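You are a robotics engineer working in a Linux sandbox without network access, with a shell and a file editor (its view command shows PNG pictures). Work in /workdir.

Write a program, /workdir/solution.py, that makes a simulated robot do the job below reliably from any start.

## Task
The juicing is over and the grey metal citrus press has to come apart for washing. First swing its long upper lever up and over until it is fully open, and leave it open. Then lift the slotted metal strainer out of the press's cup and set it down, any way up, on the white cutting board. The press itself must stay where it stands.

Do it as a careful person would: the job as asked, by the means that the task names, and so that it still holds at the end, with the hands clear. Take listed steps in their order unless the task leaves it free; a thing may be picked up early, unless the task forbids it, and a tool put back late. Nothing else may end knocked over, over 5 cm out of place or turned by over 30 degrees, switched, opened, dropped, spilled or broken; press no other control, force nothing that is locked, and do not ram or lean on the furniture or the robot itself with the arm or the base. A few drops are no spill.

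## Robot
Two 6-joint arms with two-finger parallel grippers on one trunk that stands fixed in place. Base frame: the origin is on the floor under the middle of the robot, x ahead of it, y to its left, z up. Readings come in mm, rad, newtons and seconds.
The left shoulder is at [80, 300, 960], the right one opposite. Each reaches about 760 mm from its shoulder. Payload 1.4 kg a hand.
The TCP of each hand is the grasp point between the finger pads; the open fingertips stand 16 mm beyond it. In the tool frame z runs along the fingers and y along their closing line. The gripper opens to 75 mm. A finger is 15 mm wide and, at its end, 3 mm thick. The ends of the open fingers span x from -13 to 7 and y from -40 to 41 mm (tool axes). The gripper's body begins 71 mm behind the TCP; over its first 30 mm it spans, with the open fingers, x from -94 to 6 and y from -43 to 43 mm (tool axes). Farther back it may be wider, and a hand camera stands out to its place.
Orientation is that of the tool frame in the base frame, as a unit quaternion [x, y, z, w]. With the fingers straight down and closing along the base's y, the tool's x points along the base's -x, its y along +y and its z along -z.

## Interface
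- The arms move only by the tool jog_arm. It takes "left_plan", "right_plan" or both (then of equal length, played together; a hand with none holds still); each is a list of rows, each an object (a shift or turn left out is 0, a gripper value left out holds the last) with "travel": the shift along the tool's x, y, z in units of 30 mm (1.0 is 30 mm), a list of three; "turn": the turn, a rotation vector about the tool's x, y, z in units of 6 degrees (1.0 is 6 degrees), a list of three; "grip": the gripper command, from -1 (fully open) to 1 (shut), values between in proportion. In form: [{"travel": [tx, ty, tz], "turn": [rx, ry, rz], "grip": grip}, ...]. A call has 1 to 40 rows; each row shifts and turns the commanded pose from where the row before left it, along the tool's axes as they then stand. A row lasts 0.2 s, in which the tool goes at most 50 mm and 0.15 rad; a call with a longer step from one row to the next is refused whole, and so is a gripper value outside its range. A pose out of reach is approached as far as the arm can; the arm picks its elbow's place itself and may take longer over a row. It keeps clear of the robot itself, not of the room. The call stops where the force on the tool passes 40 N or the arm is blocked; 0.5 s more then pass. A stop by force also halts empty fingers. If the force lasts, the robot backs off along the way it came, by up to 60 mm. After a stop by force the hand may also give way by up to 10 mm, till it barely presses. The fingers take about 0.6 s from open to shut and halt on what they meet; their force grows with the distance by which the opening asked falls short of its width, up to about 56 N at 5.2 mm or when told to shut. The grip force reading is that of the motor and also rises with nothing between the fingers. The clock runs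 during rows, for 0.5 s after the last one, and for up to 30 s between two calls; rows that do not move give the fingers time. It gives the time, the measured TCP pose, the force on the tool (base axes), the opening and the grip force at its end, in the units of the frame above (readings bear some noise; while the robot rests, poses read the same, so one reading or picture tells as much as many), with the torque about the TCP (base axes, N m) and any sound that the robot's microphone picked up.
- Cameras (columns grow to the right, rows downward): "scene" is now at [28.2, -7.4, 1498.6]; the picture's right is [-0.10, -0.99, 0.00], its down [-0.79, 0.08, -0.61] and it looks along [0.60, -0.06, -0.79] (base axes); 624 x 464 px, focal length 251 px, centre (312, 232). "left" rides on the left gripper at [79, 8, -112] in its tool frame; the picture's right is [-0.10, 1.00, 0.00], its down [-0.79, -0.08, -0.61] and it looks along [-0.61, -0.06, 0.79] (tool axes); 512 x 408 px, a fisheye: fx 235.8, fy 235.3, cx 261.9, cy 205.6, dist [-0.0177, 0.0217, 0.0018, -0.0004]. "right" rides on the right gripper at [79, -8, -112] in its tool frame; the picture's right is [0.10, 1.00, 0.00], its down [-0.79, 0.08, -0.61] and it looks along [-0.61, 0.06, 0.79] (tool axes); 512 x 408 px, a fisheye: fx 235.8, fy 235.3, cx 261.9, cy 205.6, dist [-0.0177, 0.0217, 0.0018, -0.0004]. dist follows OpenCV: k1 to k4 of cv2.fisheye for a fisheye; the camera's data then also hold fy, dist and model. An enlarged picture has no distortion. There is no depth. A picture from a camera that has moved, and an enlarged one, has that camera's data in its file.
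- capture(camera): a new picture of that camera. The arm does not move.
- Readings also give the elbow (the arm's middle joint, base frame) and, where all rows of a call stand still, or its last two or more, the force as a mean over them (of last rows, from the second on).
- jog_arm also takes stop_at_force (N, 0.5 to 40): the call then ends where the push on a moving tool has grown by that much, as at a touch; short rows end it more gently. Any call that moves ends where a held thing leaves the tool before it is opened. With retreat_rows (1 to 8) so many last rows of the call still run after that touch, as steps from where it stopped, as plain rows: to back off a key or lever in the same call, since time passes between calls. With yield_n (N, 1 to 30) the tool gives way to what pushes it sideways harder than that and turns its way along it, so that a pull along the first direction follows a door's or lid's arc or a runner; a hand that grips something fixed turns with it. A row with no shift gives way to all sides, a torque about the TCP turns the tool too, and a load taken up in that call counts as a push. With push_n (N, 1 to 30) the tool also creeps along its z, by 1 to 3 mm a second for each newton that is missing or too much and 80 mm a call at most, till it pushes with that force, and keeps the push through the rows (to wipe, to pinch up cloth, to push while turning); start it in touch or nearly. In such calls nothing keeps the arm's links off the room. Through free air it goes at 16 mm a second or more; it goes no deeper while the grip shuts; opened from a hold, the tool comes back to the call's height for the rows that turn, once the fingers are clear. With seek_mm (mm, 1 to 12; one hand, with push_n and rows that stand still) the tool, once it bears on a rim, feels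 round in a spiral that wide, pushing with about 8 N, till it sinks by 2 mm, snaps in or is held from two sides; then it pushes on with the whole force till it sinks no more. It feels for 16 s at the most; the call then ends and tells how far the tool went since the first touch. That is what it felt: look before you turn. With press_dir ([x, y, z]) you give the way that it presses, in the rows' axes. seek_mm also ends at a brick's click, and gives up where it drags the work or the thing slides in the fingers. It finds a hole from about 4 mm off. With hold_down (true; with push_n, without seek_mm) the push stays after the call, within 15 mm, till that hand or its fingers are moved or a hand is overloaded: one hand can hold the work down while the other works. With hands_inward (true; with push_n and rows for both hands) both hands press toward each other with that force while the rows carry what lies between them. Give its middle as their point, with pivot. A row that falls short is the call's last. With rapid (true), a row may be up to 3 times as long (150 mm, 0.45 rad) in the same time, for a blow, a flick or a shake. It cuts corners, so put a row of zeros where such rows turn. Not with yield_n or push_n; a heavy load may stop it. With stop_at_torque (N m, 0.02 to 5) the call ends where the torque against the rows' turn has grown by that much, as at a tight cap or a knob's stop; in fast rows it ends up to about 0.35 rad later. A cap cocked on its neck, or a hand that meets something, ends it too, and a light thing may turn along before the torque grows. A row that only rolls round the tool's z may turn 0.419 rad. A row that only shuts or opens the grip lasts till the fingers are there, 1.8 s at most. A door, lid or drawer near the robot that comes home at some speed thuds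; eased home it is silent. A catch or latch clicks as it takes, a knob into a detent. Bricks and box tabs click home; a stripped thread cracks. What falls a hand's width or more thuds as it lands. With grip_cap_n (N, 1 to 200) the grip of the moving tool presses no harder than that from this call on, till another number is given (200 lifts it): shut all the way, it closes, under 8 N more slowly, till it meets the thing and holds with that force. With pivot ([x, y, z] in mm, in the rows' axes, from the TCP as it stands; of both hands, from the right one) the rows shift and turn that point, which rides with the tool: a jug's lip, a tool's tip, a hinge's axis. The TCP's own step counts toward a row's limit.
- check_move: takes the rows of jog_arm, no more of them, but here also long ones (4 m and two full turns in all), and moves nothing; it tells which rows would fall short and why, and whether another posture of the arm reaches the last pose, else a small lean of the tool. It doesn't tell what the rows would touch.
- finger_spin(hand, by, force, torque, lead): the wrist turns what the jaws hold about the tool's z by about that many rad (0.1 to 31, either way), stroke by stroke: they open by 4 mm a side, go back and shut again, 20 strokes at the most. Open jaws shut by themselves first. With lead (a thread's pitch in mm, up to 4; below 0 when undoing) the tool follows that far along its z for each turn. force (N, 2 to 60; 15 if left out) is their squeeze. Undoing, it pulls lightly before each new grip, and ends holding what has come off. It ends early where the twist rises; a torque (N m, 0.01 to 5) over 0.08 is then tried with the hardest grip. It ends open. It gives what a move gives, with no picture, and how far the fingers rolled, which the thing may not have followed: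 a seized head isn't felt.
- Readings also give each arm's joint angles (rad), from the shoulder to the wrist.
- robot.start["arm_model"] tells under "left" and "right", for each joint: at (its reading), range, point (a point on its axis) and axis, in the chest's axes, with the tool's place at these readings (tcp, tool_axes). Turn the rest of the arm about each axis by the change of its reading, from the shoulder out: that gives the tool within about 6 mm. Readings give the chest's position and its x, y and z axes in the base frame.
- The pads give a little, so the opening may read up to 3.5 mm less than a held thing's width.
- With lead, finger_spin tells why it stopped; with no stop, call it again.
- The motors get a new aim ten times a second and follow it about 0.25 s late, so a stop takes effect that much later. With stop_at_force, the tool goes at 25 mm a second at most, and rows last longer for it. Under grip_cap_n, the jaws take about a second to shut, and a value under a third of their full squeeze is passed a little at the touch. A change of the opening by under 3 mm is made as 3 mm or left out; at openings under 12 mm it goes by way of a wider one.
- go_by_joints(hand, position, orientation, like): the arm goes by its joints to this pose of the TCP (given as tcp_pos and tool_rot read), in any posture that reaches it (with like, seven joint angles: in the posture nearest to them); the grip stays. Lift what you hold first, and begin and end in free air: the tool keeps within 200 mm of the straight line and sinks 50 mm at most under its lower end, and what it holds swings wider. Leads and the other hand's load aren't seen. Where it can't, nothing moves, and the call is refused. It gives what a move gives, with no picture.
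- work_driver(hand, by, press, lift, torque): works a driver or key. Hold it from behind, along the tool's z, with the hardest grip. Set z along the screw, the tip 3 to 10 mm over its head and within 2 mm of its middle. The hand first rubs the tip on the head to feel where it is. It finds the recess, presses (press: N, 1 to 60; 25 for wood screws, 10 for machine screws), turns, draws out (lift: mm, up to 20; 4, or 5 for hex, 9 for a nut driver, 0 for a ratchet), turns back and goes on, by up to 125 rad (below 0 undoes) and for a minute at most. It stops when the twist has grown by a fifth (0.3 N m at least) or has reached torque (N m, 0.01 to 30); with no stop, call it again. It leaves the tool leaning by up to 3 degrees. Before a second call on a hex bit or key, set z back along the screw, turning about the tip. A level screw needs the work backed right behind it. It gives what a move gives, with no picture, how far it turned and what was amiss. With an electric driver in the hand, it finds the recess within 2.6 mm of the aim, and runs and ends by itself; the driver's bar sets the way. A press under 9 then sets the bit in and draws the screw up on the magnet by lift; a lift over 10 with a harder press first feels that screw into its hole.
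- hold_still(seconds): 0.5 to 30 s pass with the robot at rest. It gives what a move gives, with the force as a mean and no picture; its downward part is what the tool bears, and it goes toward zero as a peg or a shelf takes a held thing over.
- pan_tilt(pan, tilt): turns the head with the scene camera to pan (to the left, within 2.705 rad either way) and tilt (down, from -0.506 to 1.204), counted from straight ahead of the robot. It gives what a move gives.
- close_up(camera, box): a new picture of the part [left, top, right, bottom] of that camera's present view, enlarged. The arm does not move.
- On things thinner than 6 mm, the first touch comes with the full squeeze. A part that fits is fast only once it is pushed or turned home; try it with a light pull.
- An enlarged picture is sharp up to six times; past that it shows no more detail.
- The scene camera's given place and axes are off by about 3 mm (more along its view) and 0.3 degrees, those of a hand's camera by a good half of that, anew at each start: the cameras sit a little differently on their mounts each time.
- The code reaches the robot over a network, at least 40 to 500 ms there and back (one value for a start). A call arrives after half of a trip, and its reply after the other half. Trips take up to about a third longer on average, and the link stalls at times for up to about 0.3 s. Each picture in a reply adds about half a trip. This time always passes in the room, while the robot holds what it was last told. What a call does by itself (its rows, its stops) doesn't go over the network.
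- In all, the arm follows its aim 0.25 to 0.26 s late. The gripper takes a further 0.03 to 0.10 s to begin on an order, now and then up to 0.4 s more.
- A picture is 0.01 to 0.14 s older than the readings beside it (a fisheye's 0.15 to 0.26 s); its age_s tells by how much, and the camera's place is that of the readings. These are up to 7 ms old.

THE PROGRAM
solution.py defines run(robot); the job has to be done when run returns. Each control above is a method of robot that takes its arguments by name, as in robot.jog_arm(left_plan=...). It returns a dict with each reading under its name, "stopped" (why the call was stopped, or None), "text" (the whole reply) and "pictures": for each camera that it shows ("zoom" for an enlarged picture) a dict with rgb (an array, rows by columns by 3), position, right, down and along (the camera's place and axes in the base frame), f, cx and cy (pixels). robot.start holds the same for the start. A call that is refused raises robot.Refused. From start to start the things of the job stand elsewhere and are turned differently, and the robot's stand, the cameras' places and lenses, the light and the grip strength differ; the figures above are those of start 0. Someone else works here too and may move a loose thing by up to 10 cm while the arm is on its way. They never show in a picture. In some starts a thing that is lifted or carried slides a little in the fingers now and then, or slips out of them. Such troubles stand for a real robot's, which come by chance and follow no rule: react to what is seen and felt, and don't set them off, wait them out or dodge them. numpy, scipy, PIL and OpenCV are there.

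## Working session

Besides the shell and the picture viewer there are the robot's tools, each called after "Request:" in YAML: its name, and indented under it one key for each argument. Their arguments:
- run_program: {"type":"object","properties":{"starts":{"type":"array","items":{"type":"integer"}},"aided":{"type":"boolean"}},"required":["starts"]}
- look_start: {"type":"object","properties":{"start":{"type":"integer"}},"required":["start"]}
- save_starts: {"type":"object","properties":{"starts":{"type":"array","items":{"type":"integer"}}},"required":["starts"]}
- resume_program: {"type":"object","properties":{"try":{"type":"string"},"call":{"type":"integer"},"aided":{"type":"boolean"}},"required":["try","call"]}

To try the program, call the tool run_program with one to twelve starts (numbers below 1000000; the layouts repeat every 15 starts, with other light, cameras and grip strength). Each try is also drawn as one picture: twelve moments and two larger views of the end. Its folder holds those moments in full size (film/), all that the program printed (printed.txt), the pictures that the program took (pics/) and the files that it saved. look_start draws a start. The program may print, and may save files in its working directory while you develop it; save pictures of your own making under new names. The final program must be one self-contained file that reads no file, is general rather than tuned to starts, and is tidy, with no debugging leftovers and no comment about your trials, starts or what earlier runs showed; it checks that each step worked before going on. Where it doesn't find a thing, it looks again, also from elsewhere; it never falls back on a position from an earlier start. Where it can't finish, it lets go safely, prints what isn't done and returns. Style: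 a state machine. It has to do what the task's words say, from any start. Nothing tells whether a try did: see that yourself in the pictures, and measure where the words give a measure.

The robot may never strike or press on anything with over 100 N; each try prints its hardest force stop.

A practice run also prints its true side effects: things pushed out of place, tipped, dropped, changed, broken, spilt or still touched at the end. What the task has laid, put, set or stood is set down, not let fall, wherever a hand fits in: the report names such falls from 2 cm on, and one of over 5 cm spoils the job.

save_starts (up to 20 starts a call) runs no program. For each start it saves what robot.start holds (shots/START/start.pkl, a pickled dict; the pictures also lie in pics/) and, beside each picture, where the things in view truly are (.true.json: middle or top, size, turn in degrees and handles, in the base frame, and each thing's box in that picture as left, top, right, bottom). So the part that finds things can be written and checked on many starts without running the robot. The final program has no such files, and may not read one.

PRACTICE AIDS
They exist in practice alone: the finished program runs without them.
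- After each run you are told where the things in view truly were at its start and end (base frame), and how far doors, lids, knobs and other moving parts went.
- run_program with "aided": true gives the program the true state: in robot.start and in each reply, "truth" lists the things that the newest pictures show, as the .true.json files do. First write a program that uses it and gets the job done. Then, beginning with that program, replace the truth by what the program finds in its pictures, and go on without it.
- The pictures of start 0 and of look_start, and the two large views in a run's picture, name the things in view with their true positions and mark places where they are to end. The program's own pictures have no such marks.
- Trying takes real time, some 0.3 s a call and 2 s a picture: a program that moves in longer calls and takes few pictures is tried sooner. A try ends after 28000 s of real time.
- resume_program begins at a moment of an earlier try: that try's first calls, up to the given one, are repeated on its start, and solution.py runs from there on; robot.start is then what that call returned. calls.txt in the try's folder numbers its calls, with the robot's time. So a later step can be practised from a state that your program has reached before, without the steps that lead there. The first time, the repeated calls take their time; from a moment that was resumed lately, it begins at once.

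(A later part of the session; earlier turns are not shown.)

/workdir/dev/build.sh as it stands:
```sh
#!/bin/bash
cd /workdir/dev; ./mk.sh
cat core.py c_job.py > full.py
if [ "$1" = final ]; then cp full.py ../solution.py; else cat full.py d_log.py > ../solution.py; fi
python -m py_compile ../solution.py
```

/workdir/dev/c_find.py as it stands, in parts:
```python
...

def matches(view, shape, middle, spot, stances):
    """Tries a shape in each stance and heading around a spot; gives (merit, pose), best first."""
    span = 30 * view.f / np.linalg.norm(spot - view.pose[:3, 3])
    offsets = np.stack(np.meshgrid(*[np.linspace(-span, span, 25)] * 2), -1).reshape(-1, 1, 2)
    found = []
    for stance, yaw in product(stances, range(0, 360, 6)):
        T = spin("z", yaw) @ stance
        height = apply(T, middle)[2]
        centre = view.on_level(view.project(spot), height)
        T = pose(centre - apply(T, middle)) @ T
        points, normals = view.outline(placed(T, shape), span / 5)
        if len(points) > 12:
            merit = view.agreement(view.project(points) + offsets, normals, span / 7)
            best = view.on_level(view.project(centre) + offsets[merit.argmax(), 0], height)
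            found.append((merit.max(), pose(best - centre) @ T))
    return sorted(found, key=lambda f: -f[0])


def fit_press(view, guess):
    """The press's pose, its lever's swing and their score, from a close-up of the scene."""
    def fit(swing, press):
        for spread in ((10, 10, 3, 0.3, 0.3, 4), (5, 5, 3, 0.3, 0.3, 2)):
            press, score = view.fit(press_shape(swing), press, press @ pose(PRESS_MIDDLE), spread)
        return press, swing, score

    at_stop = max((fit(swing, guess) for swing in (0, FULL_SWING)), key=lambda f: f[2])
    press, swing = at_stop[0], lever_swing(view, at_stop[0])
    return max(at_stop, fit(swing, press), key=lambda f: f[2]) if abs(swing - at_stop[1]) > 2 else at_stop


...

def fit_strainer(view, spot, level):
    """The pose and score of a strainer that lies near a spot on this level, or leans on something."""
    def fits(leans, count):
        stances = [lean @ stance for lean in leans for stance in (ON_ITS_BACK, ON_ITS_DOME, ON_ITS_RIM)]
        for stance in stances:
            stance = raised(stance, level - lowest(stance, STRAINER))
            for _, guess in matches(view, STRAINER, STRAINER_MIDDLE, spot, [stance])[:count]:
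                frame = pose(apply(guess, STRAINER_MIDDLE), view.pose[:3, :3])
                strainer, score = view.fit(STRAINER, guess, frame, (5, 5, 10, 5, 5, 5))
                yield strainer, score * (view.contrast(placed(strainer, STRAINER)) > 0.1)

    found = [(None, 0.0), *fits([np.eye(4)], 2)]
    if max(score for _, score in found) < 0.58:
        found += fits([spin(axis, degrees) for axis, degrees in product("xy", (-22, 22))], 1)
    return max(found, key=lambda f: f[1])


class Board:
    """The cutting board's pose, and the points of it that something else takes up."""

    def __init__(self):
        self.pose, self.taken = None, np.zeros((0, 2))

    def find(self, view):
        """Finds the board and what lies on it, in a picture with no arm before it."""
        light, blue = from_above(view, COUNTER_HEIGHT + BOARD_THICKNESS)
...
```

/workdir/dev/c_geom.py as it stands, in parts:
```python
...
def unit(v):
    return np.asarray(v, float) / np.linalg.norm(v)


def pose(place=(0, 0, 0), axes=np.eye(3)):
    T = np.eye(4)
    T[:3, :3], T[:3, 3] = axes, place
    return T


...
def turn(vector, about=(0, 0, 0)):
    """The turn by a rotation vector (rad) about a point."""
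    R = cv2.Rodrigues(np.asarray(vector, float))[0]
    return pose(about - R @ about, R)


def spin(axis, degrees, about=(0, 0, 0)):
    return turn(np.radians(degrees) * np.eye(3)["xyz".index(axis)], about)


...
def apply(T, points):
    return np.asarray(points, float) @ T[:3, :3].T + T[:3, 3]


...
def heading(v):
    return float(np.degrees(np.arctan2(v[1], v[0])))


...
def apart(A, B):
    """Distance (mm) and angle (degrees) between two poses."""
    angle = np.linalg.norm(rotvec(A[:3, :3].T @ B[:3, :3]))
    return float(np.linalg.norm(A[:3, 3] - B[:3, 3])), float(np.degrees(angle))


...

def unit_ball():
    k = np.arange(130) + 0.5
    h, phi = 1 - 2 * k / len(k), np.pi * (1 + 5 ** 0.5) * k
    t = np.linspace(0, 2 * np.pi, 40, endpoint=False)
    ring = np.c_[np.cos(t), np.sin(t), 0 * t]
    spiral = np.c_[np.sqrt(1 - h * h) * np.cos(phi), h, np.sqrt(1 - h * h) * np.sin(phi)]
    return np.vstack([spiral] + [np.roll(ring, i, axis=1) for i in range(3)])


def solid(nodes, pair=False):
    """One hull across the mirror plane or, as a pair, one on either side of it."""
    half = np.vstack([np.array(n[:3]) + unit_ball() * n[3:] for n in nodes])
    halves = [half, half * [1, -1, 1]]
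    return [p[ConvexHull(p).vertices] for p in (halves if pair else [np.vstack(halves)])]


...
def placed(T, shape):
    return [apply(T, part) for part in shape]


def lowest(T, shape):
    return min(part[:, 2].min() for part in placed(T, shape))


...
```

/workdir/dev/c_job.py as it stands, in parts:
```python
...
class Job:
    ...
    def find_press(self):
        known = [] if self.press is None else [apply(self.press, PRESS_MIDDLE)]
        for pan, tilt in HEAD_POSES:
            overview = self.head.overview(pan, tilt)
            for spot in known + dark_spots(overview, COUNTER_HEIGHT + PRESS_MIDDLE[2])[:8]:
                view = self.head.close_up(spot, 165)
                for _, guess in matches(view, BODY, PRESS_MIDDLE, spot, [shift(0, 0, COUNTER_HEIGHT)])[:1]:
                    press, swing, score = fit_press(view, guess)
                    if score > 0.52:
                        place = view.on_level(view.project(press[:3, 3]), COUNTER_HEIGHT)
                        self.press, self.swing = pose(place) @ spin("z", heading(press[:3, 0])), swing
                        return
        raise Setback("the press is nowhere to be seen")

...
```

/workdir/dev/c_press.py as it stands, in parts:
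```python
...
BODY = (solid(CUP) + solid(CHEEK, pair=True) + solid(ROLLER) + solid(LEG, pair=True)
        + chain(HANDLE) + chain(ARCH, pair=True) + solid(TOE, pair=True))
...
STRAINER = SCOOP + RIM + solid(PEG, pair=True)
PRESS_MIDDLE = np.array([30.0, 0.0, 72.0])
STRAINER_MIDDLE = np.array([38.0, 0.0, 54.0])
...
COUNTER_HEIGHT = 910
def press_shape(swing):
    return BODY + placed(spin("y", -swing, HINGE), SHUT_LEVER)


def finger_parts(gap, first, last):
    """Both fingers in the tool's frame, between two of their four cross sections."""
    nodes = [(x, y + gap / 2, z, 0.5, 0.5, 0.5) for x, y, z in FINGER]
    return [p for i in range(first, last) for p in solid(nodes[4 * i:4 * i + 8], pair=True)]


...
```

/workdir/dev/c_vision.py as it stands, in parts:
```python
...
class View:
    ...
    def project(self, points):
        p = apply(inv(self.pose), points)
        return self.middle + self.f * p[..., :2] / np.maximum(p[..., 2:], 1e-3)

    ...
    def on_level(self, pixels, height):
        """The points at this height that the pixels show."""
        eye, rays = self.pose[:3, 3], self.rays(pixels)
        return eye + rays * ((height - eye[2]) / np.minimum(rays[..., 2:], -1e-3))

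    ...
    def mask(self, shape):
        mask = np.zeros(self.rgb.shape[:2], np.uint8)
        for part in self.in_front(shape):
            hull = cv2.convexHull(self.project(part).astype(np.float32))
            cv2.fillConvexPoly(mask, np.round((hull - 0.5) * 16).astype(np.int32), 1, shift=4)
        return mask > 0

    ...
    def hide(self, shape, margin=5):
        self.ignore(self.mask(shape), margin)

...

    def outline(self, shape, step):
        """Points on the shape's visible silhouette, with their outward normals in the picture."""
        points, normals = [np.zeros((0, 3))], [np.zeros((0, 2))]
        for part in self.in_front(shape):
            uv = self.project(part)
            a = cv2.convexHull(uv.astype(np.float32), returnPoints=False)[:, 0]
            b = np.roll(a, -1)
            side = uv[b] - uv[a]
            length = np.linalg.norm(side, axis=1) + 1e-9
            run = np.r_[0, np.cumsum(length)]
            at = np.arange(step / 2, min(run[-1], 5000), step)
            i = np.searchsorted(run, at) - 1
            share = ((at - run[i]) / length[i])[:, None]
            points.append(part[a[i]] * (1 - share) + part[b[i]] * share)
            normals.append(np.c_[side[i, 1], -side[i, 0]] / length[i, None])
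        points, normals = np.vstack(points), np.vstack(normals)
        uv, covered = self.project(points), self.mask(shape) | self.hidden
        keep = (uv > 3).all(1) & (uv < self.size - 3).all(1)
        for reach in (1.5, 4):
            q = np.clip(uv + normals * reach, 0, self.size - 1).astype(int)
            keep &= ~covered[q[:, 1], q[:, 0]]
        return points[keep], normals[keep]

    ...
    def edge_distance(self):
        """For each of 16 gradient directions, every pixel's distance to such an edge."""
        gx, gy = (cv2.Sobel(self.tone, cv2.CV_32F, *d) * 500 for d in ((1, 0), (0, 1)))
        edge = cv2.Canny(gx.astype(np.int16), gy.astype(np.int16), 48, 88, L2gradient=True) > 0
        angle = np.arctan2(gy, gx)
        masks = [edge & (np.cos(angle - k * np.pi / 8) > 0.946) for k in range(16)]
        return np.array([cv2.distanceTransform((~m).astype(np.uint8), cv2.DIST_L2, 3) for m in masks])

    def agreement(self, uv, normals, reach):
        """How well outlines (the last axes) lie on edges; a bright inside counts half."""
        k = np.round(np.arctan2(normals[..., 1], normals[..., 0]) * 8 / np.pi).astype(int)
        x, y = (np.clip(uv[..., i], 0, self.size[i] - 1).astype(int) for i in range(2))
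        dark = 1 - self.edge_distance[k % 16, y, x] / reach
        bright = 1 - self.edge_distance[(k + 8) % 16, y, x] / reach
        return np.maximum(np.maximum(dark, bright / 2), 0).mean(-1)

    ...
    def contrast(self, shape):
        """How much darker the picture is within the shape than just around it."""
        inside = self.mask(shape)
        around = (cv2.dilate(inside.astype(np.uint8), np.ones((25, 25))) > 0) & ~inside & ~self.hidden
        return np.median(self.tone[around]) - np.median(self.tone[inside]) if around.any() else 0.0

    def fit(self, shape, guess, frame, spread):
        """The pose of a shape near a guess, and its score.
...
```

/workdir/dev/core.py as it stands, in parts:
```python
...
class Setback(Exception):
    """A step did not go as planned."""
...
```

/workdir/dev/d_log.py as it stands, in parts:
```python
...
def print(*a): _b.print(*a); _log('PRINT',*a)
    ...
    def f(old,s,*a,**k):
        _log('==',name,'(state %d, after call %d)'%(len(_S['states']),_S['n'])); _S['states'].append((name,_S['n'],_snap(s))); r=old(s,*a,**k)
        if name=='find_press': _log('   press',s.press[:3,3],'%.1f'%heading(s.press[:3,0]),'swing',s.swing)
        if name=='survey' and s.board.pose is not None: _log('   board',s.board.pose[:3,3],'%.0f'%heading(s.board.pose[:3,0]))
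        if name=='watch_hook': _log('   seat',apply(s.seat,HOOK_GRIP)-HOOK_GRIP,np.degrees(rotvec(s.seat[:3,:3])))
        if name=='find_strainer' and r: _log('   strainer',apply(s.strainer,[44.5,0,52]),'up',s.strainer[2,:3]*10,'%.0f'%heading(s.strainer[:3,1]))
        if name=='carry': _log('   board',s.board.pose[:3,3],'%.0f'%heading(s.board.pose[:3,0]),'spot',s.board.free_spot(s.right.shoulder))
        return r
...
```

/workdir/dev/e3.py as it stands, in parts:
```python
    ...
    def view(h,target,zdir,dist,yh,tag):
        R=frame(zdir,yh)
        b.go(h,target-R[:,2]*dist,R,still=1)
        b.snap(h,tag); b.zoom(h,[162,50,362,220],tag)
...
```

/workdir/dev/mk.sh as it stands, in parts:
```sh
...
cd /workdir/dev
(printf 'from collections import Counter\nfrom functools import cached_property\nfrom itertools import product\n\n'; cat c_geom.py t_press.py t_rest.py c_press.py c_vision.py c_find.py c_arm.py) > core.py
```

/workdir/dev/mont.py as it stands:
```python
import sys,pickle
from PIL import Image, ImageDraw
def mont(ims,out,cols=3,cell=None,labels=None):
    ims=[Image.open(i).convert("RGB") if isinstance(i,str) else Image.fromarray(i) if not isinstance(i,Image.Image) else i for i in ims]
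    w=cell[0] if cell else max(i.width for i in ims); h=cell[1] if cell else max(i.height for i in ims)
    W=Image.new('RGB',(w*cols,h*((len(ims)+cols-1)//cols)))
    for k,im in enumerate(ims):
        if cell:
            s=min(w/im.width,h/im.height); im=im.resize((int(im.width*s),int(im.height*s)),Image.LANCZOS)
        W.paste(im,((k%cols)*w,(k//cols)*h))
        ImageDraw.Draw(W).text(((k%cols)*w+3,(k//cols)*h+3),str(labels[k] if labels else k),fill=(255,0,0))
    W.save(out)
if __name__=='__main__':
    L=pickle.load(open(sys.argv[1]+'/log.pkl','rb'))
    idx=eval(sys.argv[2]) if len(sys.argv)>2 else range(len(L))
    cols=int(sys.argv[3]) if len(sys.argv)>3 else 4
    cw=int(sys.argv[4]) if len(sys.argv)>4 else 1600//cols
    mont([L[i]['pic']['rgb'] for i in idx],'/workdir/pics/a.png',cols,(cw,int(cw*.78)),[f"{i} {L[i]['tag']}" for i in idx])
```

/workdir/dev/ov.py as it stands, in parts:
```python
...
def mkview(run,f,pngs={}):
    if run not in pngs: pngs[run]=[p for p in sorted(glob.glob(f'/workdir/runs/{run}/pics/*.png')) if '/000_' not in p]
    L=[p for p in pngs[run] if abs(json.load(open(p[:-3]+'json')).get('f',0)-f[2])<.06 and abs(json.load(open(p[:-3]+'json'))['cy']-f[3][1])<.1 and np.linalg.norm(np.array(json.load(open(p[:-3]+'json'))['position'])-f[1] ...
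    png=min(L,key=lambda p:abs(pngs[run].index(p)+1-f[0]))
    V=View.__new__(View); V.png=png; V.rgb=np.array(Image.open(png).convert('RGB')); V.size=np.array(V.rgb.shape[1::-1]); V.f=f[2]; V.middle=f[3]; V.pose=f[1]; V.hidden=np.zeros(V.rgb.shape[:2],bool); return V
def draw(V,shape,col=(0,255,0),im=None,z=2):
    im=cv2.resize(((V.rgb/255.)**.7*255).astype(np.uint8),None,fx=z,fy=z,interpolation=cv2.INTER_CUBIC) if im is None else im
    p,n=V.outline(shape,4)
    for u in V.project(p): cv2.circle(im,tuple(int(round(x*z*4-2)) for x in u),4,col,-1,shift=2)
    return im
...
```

View /tmp/m.png

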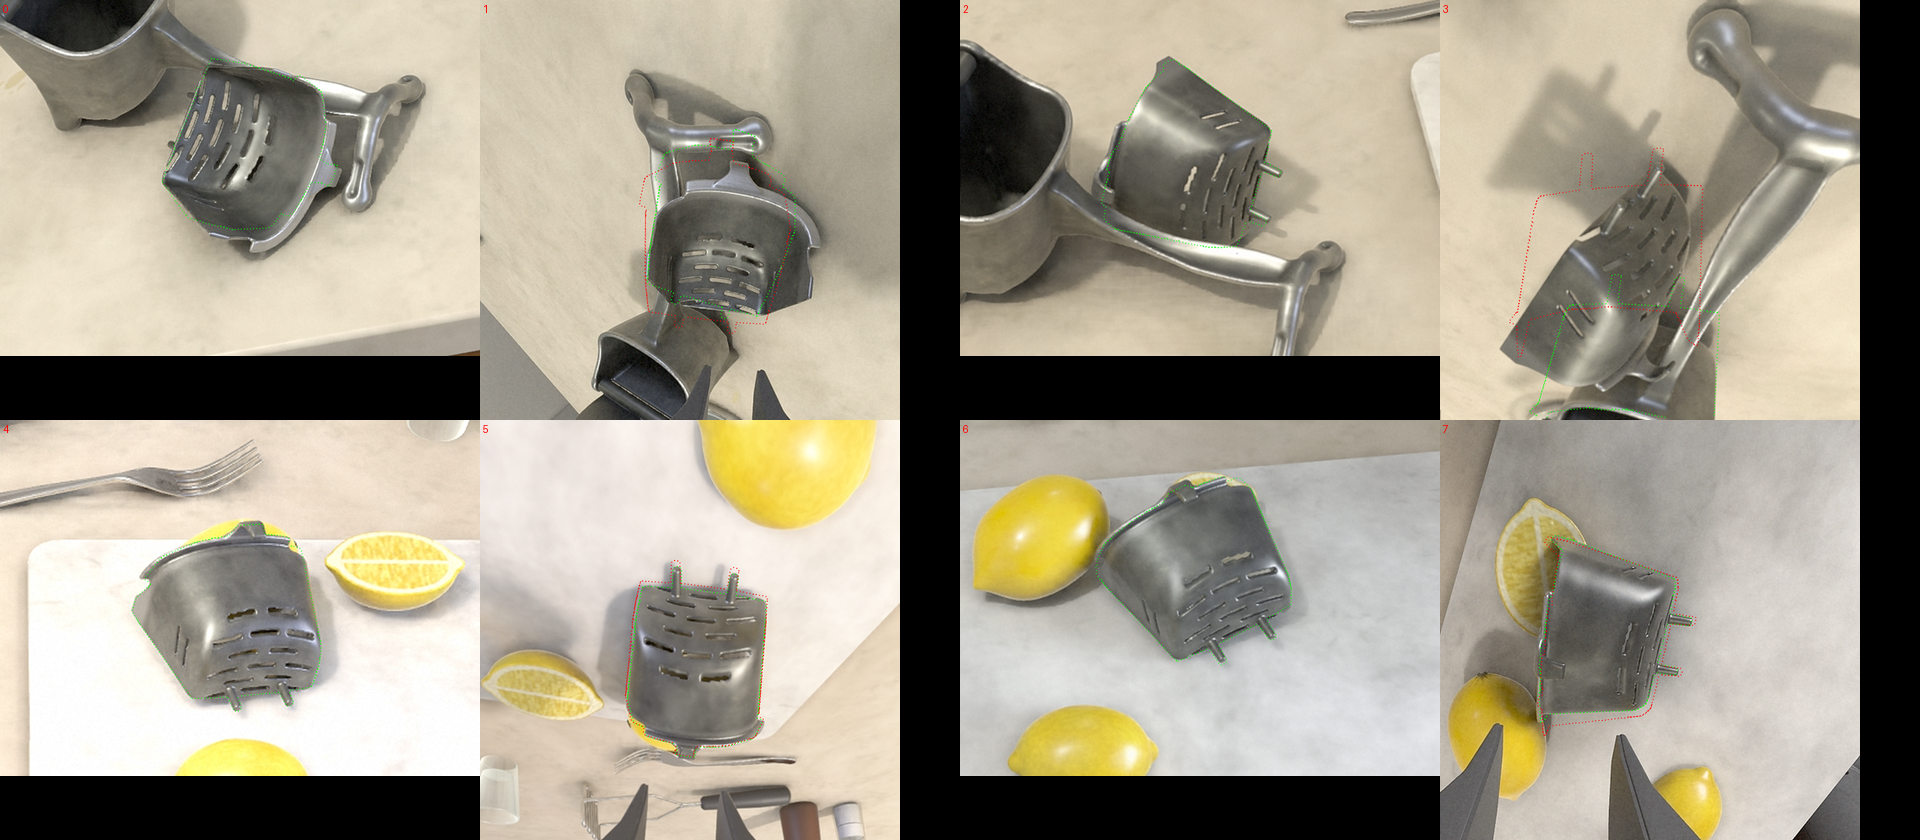

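```bash
cd /workdir/dev; export OMP_NUM_THREADS=1; cat > ed.py <<'E'
def sub(s,a,b):
    assert s.count(a)==1,(s.count(a),a); return s.replace(a,b)
def between(s,a,b,new):
    i=s.index(a); j=s.index(b,i); return s[:i]+new+s[j:]
E
python - <<'E'
from ed import *
s=open('c_geom.py').read()
s=between(s,'def unit_ball','def solid','''def directions(count):
    k = np.arange(count) + 0.5
    h, phi = 1 - 2 * k / count, np.pi * (1 + 5 ** 0.5) * k
    return np.c_[np.sqrt(1 - h * h) * np.cos(phi), h, np.sqrt(1 - h * h) * np.sin(phi)]


def unit_ball():
    t = np.linspace(0, 2 * np.pi, 40, endpoint=False)
    ring = np.c_[np.cos(t), np.sin(t), 0 * t]
    return np.vstack([directions(130)] + [np.roll(ring, i, axis=1) for i in range(3)])


''')
s=sub(s,'def spin(axis','''def swivel(a, b, about=(0, 0, 0)):
    """The shortest turn that takes one direction into another."""
    axis = np.cross(unit(a), unit(b)) + 1e-12
    return turn(unit(axis) * np.arctan2(np.linalg.norm(axis), unit(a) @ unit(b)), about)


def spin(axis''')
open('c_geom.py','w').write(s)
s=open('c_find.py').read()
s=between(s,'def matches','def fit_press','''def around(view, spot, count):
    """How many pixels 30 mm span at a spot, and a grid of shifts by up to as many."""
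    span = 30 * view.f / np.linalg.norm(spot - view.pose[:3, 3])
    return span, np.stack(np.meshgrid(*[np.linspace(-span, span, count)] * 2), -1).reshape(-1, 1, 2)


def match_press(view, spot):
    """The heading and place around a spot in which the press's body best matches the picture."""
    span, offsets = around(view, spot, 25)
    found = [(0, pose(spot - PRESS_MIDDLE))]
    for yaw in range(0, 360, 6):
        T = pose(spot) @ spin("z", yaw) @ pose(-PRESS_MIDDLE)
        points, normals = view.outline(placed(T, BODY), span / 5)
        if len(points) > 12:
            merit = view.agreement(view.project(points) + offsets, normals, span / 7)
            best = view.on_level(view.project(spot) + offsets[merit.argmax(), 0], spot[2])
            found.append((merit.max(), pose(best - spot) @ T))
    return max(found, key=lambda f: f[0])[1]


def match_strainer(view, spot, level):
    """Tries the strainer every way round near a spot on this level; gives the best poses that differ."""
    span, offsets = around(view, spot, 15)
    sight, centre, found = unit(spot - view.pose[:3, 3]), view.project(spot), []
    for direction in directions(200):
        T = pose(spot) @ swivel(direction, sight) @ pose(-STRAINER_MIDDLE)
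        points, normals = view.outline(placed(T, STRAINER), span / 4, whole=True)
        for roll in range(0, 360, 10):
            R = spin("z", roll)[:2, :2]
            uv = centre + (view.project(points) - centre) @ R.T
            merit = view.agreement(uv + offsets, normals @ R.T, span / 5)
            found.append((merit.max(), centre + offsets[merit.argmax(), 0], turn(sight * np.radians(roll), spot) @ T))
    poses = []
    for _, pixel, T in sorted(found, key=lambda f: -f[0])[:400]:
        if len(poses) < 24 and all(apart(T, other)[1] > 19 for other in poses):
            poses.append(pose(view.on_level(pixel, spot[2] + level - lowest(T, STRAINER)) - spot) @ T)
    return poses


''')
s=between(s,'def fit_strainer','class Board','''def fit_strainer(view, spot, level):
    """The poses, with their scores and the best first, that a strainer near a spot on this level may have."""
    found = []
    for strainer in match_strainer(view, spot, level):
        for spread in (9, 4):
            frame = pose(apply(strainer, STRAINER_MIDDLE), view.pose[:3, :3])
            strainer, score = view.fit(STRAINER, strainer, frame, (5, 5, 10, spread, spread, spread))
        if view.contrast(placed(strainer, STRAINER)) > 0.1:
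            found.append((strainer, score))
    found.sort(key=lambda f: -f[1])
    return [f for i, f in enumerate(found) if all(apart(f[0], other)[1] > 10 for other, _ in found[:i])]


''')
open('c_find.py','w').write(s)
s=open('c_vision.py').read()
s=sub(s,"def outline(self, shape, step):","def outline(self, shape, step, whole=False):")
s=sub(s,"self.mask(shape) | self.hidden","self.mask(shape) | (self.hidden & (not whole))")
s=sub(s,"masks = [edge & (","masks = [edge & ~self.hidden & (")
open('c_vision.py','w').write(s)
s=open('c_job.py').read()
s=between(s,"                for _, guess in matches","        raise Setback(\"the press is nowhere",'''                press, swing, score = fit_press(view, match_press(view, spot))
                if score > 0.52:
                    place = view.on_level(view.project(press[:3, 3]), COUNTER_HEIGHT)
                    self.press, self.swing = pose(place) @ spin("z", heading(press[:3, 0])), swing
                    return
''')
open('c_job.py','w').write(s)
E
./build.sh; cat > t6.py <<'E'
from ov import *
import time
ims=[]
for r in sys.argv[1:]:
    run=f'020_start{r}'; F=pickle.load(open(f'../runs/{run}/fits.pkl','rb')); S=pickle.load(open(f'../runs/{run}/states.pkl','rb')); j=[s for s in S if s[0]=='pick_up'][0][2]['job']
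    A=[f for f in F if f[7]==(5,5,10,5,5,5)]; n=A[0][0]; V=mkview(run,A[0]); V.hide(placed(j['press'],press_shape(143)))
    t=time.time(); spot=V.on_level(V.size/2,945); R=fit_strainer(V,spot,910 if spot[1]>-150 else 921); print(run,'%.0fs'%(time.time()-t))
    B=[f for f in F if f[0]>n and f[7]==(7,7,7,3.5,3.5,3.5)][0]; H=mkview(run,B); H.hide(placed(B[6],finger_parts(25,0,3))); out=[]
    for T,sc in R[:6]:
        T2,s2=H.fit(STRAINER,T,B[6],B[7]); out.append((sc+s2,T,T2)); print('   %.2f %.2f'%(sc,s2),apply(T,[44.5,0,52]).round(),T[2,:3].round(2),'%.0f'%apart(T,T2)[1])
    _,T,T2=max(out,key=lambda o:o[0]); ims+=[draw(V,placed(T,STRAINER)),draw(H,placed(T2,STRAINER))]
mont(ims,'/tmp/m.png',4,(480,420))
E
python t6.py 45 48 50 46
```

```text
020_start45 15s
   0.50 0.33 [474.  80. 935.] [-0.72  0.64 -0.25] 3
   0.50 0.41 [476.  43. 953.] [0.19 0.07 0.98] 8
   0.48 0.37 [473.  66. 949.] [-0.8  -0.57 -0.19] 4
   0.47 0.37 [456.  74. 961.] [ 0.53 -0.41  0.75] 4
   0.47 0.39 [466.  70. 961.] [ 0.17 -0.86 -0.48] 8
   0.46 0.49 [484.  44. 948.] [-0.61 -0.79 -0.11] 7
020_start48 15s
   0.68 0.62 [577.   2. 960.] [0.33 0.93 0.17] 3
   0.63 0.40 [593.  -3. 961.] [0.79 0.58 0.19] 6
   0.60 0.26 [616.  -3. 943.] [-0.47 -0.68  0.56] 6
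   0.57 0.24 [599.  -7. 951.] [-0.22 -0.39 -0.89] 5
   0.57 0.22 [608.  -4. 947.] [-0.7   0.62  0.36] 7
   0.54 0.26 [602.   3. 938.] [-0.73 -0.26  0.63] 9
020_start50 15s
   0.64 0.63 [ 613. -256.  961.] [ 0.99 -0.14  0.1 ] 1
   0.55 0.36 [ 627. -263.  944.] [-0.14 -0.51  0.85] 5
   0.54 0.30 [ 616. -244.  957.] [-0.41 -0.32  0.85] 2
   0.53 0.44 [ 609. -247.  967.] [0.97 0.26 0.01] 5
   0.53 0.32 [ 592. -236.  977.] [0.79 0.48 0.38] 6
   0.51 0.68 [ 619. -257.  959.] [ 0.98 -0.12 -0.14] 6
020_start46 15s
   0.70 0.71 [ 491. -281.  975.] [0.95 0.27 0.17] 5
   0.58 0.28 [ 505. -287.  960.] [-0.25 -0.64  0.73] 4
   0.58 0.39 [ 479. -266.  985.] [0.76 0.6  0.24] 4
   0.57 0.29 [ 526. -294.  924.] [-0.7   0.45  0.55] 4
   0.56 0.32 [ 512. -283.  947.] [-0.54 -0.42  0.73] 4
   0.53 0.40 [ 487. -267.  970.] [0.57 0.78 0.25] 3
```

View /tmp/m.png

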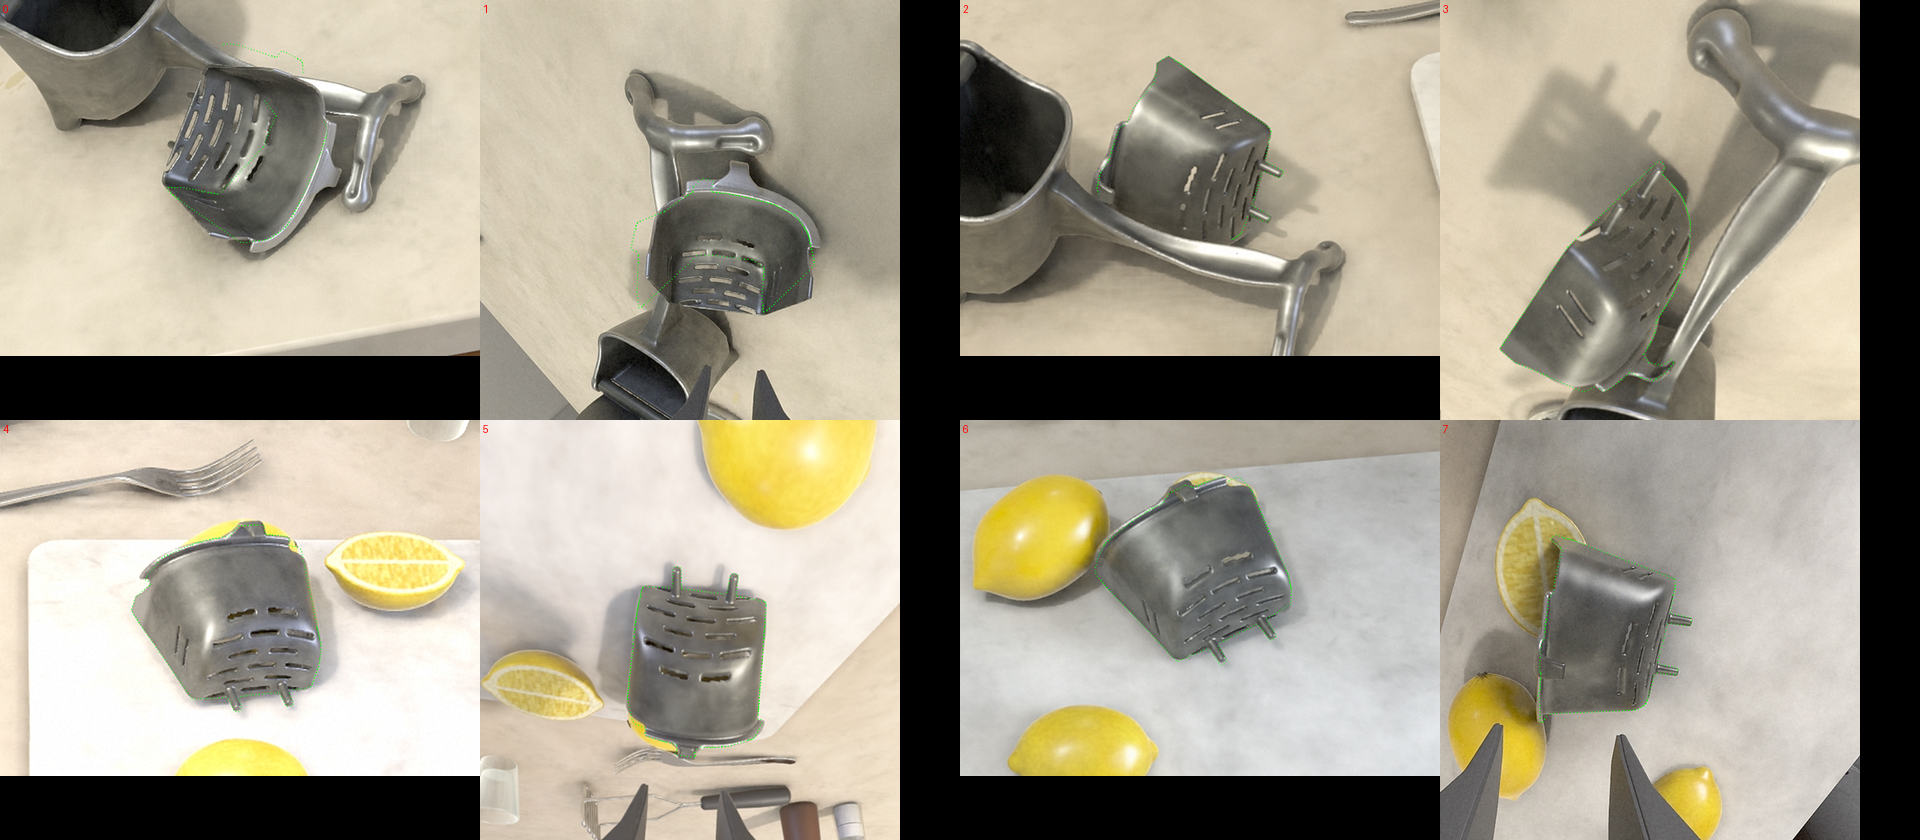

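```bash
cd /workdir/dev; export OMP_NUM_THREADS=1; grep -A4 -m1 "== find_strainer" ../runs/020_start45/log.txt | grep pic | cut -c1-150; cat > t7.py <<'E'
from ov import *
run='020_start45'; F=pickle.load(open(f'../runs/{run}/fits.pkl','rb')); S=pickle.load(open(f'../runs/{run}/states.pkl','rb')); j=[s for s in S if s[0]=='pick_up'][0][2]['job']
A=[f for f in F if f[7]==(5,5,10,5,5,5)]; n=A[0][0]; V=mkview(run,A[0]); V.hide(placed(j['press'],press_shape(143)))
B=[f for f in F if f[0]>n and f[7]==(7,7,7,3.5,3.5,3.5)][0]; H=mkview(run,B); H.hide(placed(B[6],finger_parts(25,0,3)))
R=[]
for yaw in (-150,-135,-120,-105):
  for p in (46,65,85):
    for r in (-15,0,15):
        T=spin('z',yaw)@spin('x',r)@spin('y',p); c=V.on_level(V.size*[.51,.45],940); T=pose(c-apply(T,STRAINER_MIDDLE))@T
        for sp in (9,4): T,sc=V.fit(STRAINER,T,pose(apply(T,STRAINER_MIDDLE),V.pose[:3,:3]),(5,5,10,sp,sp,sp))
        R.append((sc,T))
R.sort(key=lambda r:-r[0]); ims=[]
for sc,T in R[:4]:
    T2,s2=H.fit(STRAINER,T,B[6],B[7]); print('%.2f %.2f'%(sc,s2),apply(T,[44.5,0,52]).round(),T[2,:3].round(2)); ims+=[draw(V,placed(T,STRAINER)),draw(H,placed(T2,STRAINER))]
mont(ims[:2],'/tmp/m.png',2,(900,760))
E
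python t7.py
```

```text
#80 pic35 close_up scene strainer [505, 61, 930] y101 t67
0.49 0.36 [499.  67. 922.] [-0.87  0.14  0.47]
0.49 0.30 [486.  60. 926.] [-0.79  0.12  0.6 ]
0.49 0.29 [486.  60. 926.] [-0.79  0.12  0.6 ]
0.48 0.33 [495.  67. 928.] [-0.88  0.15  0.46]
```

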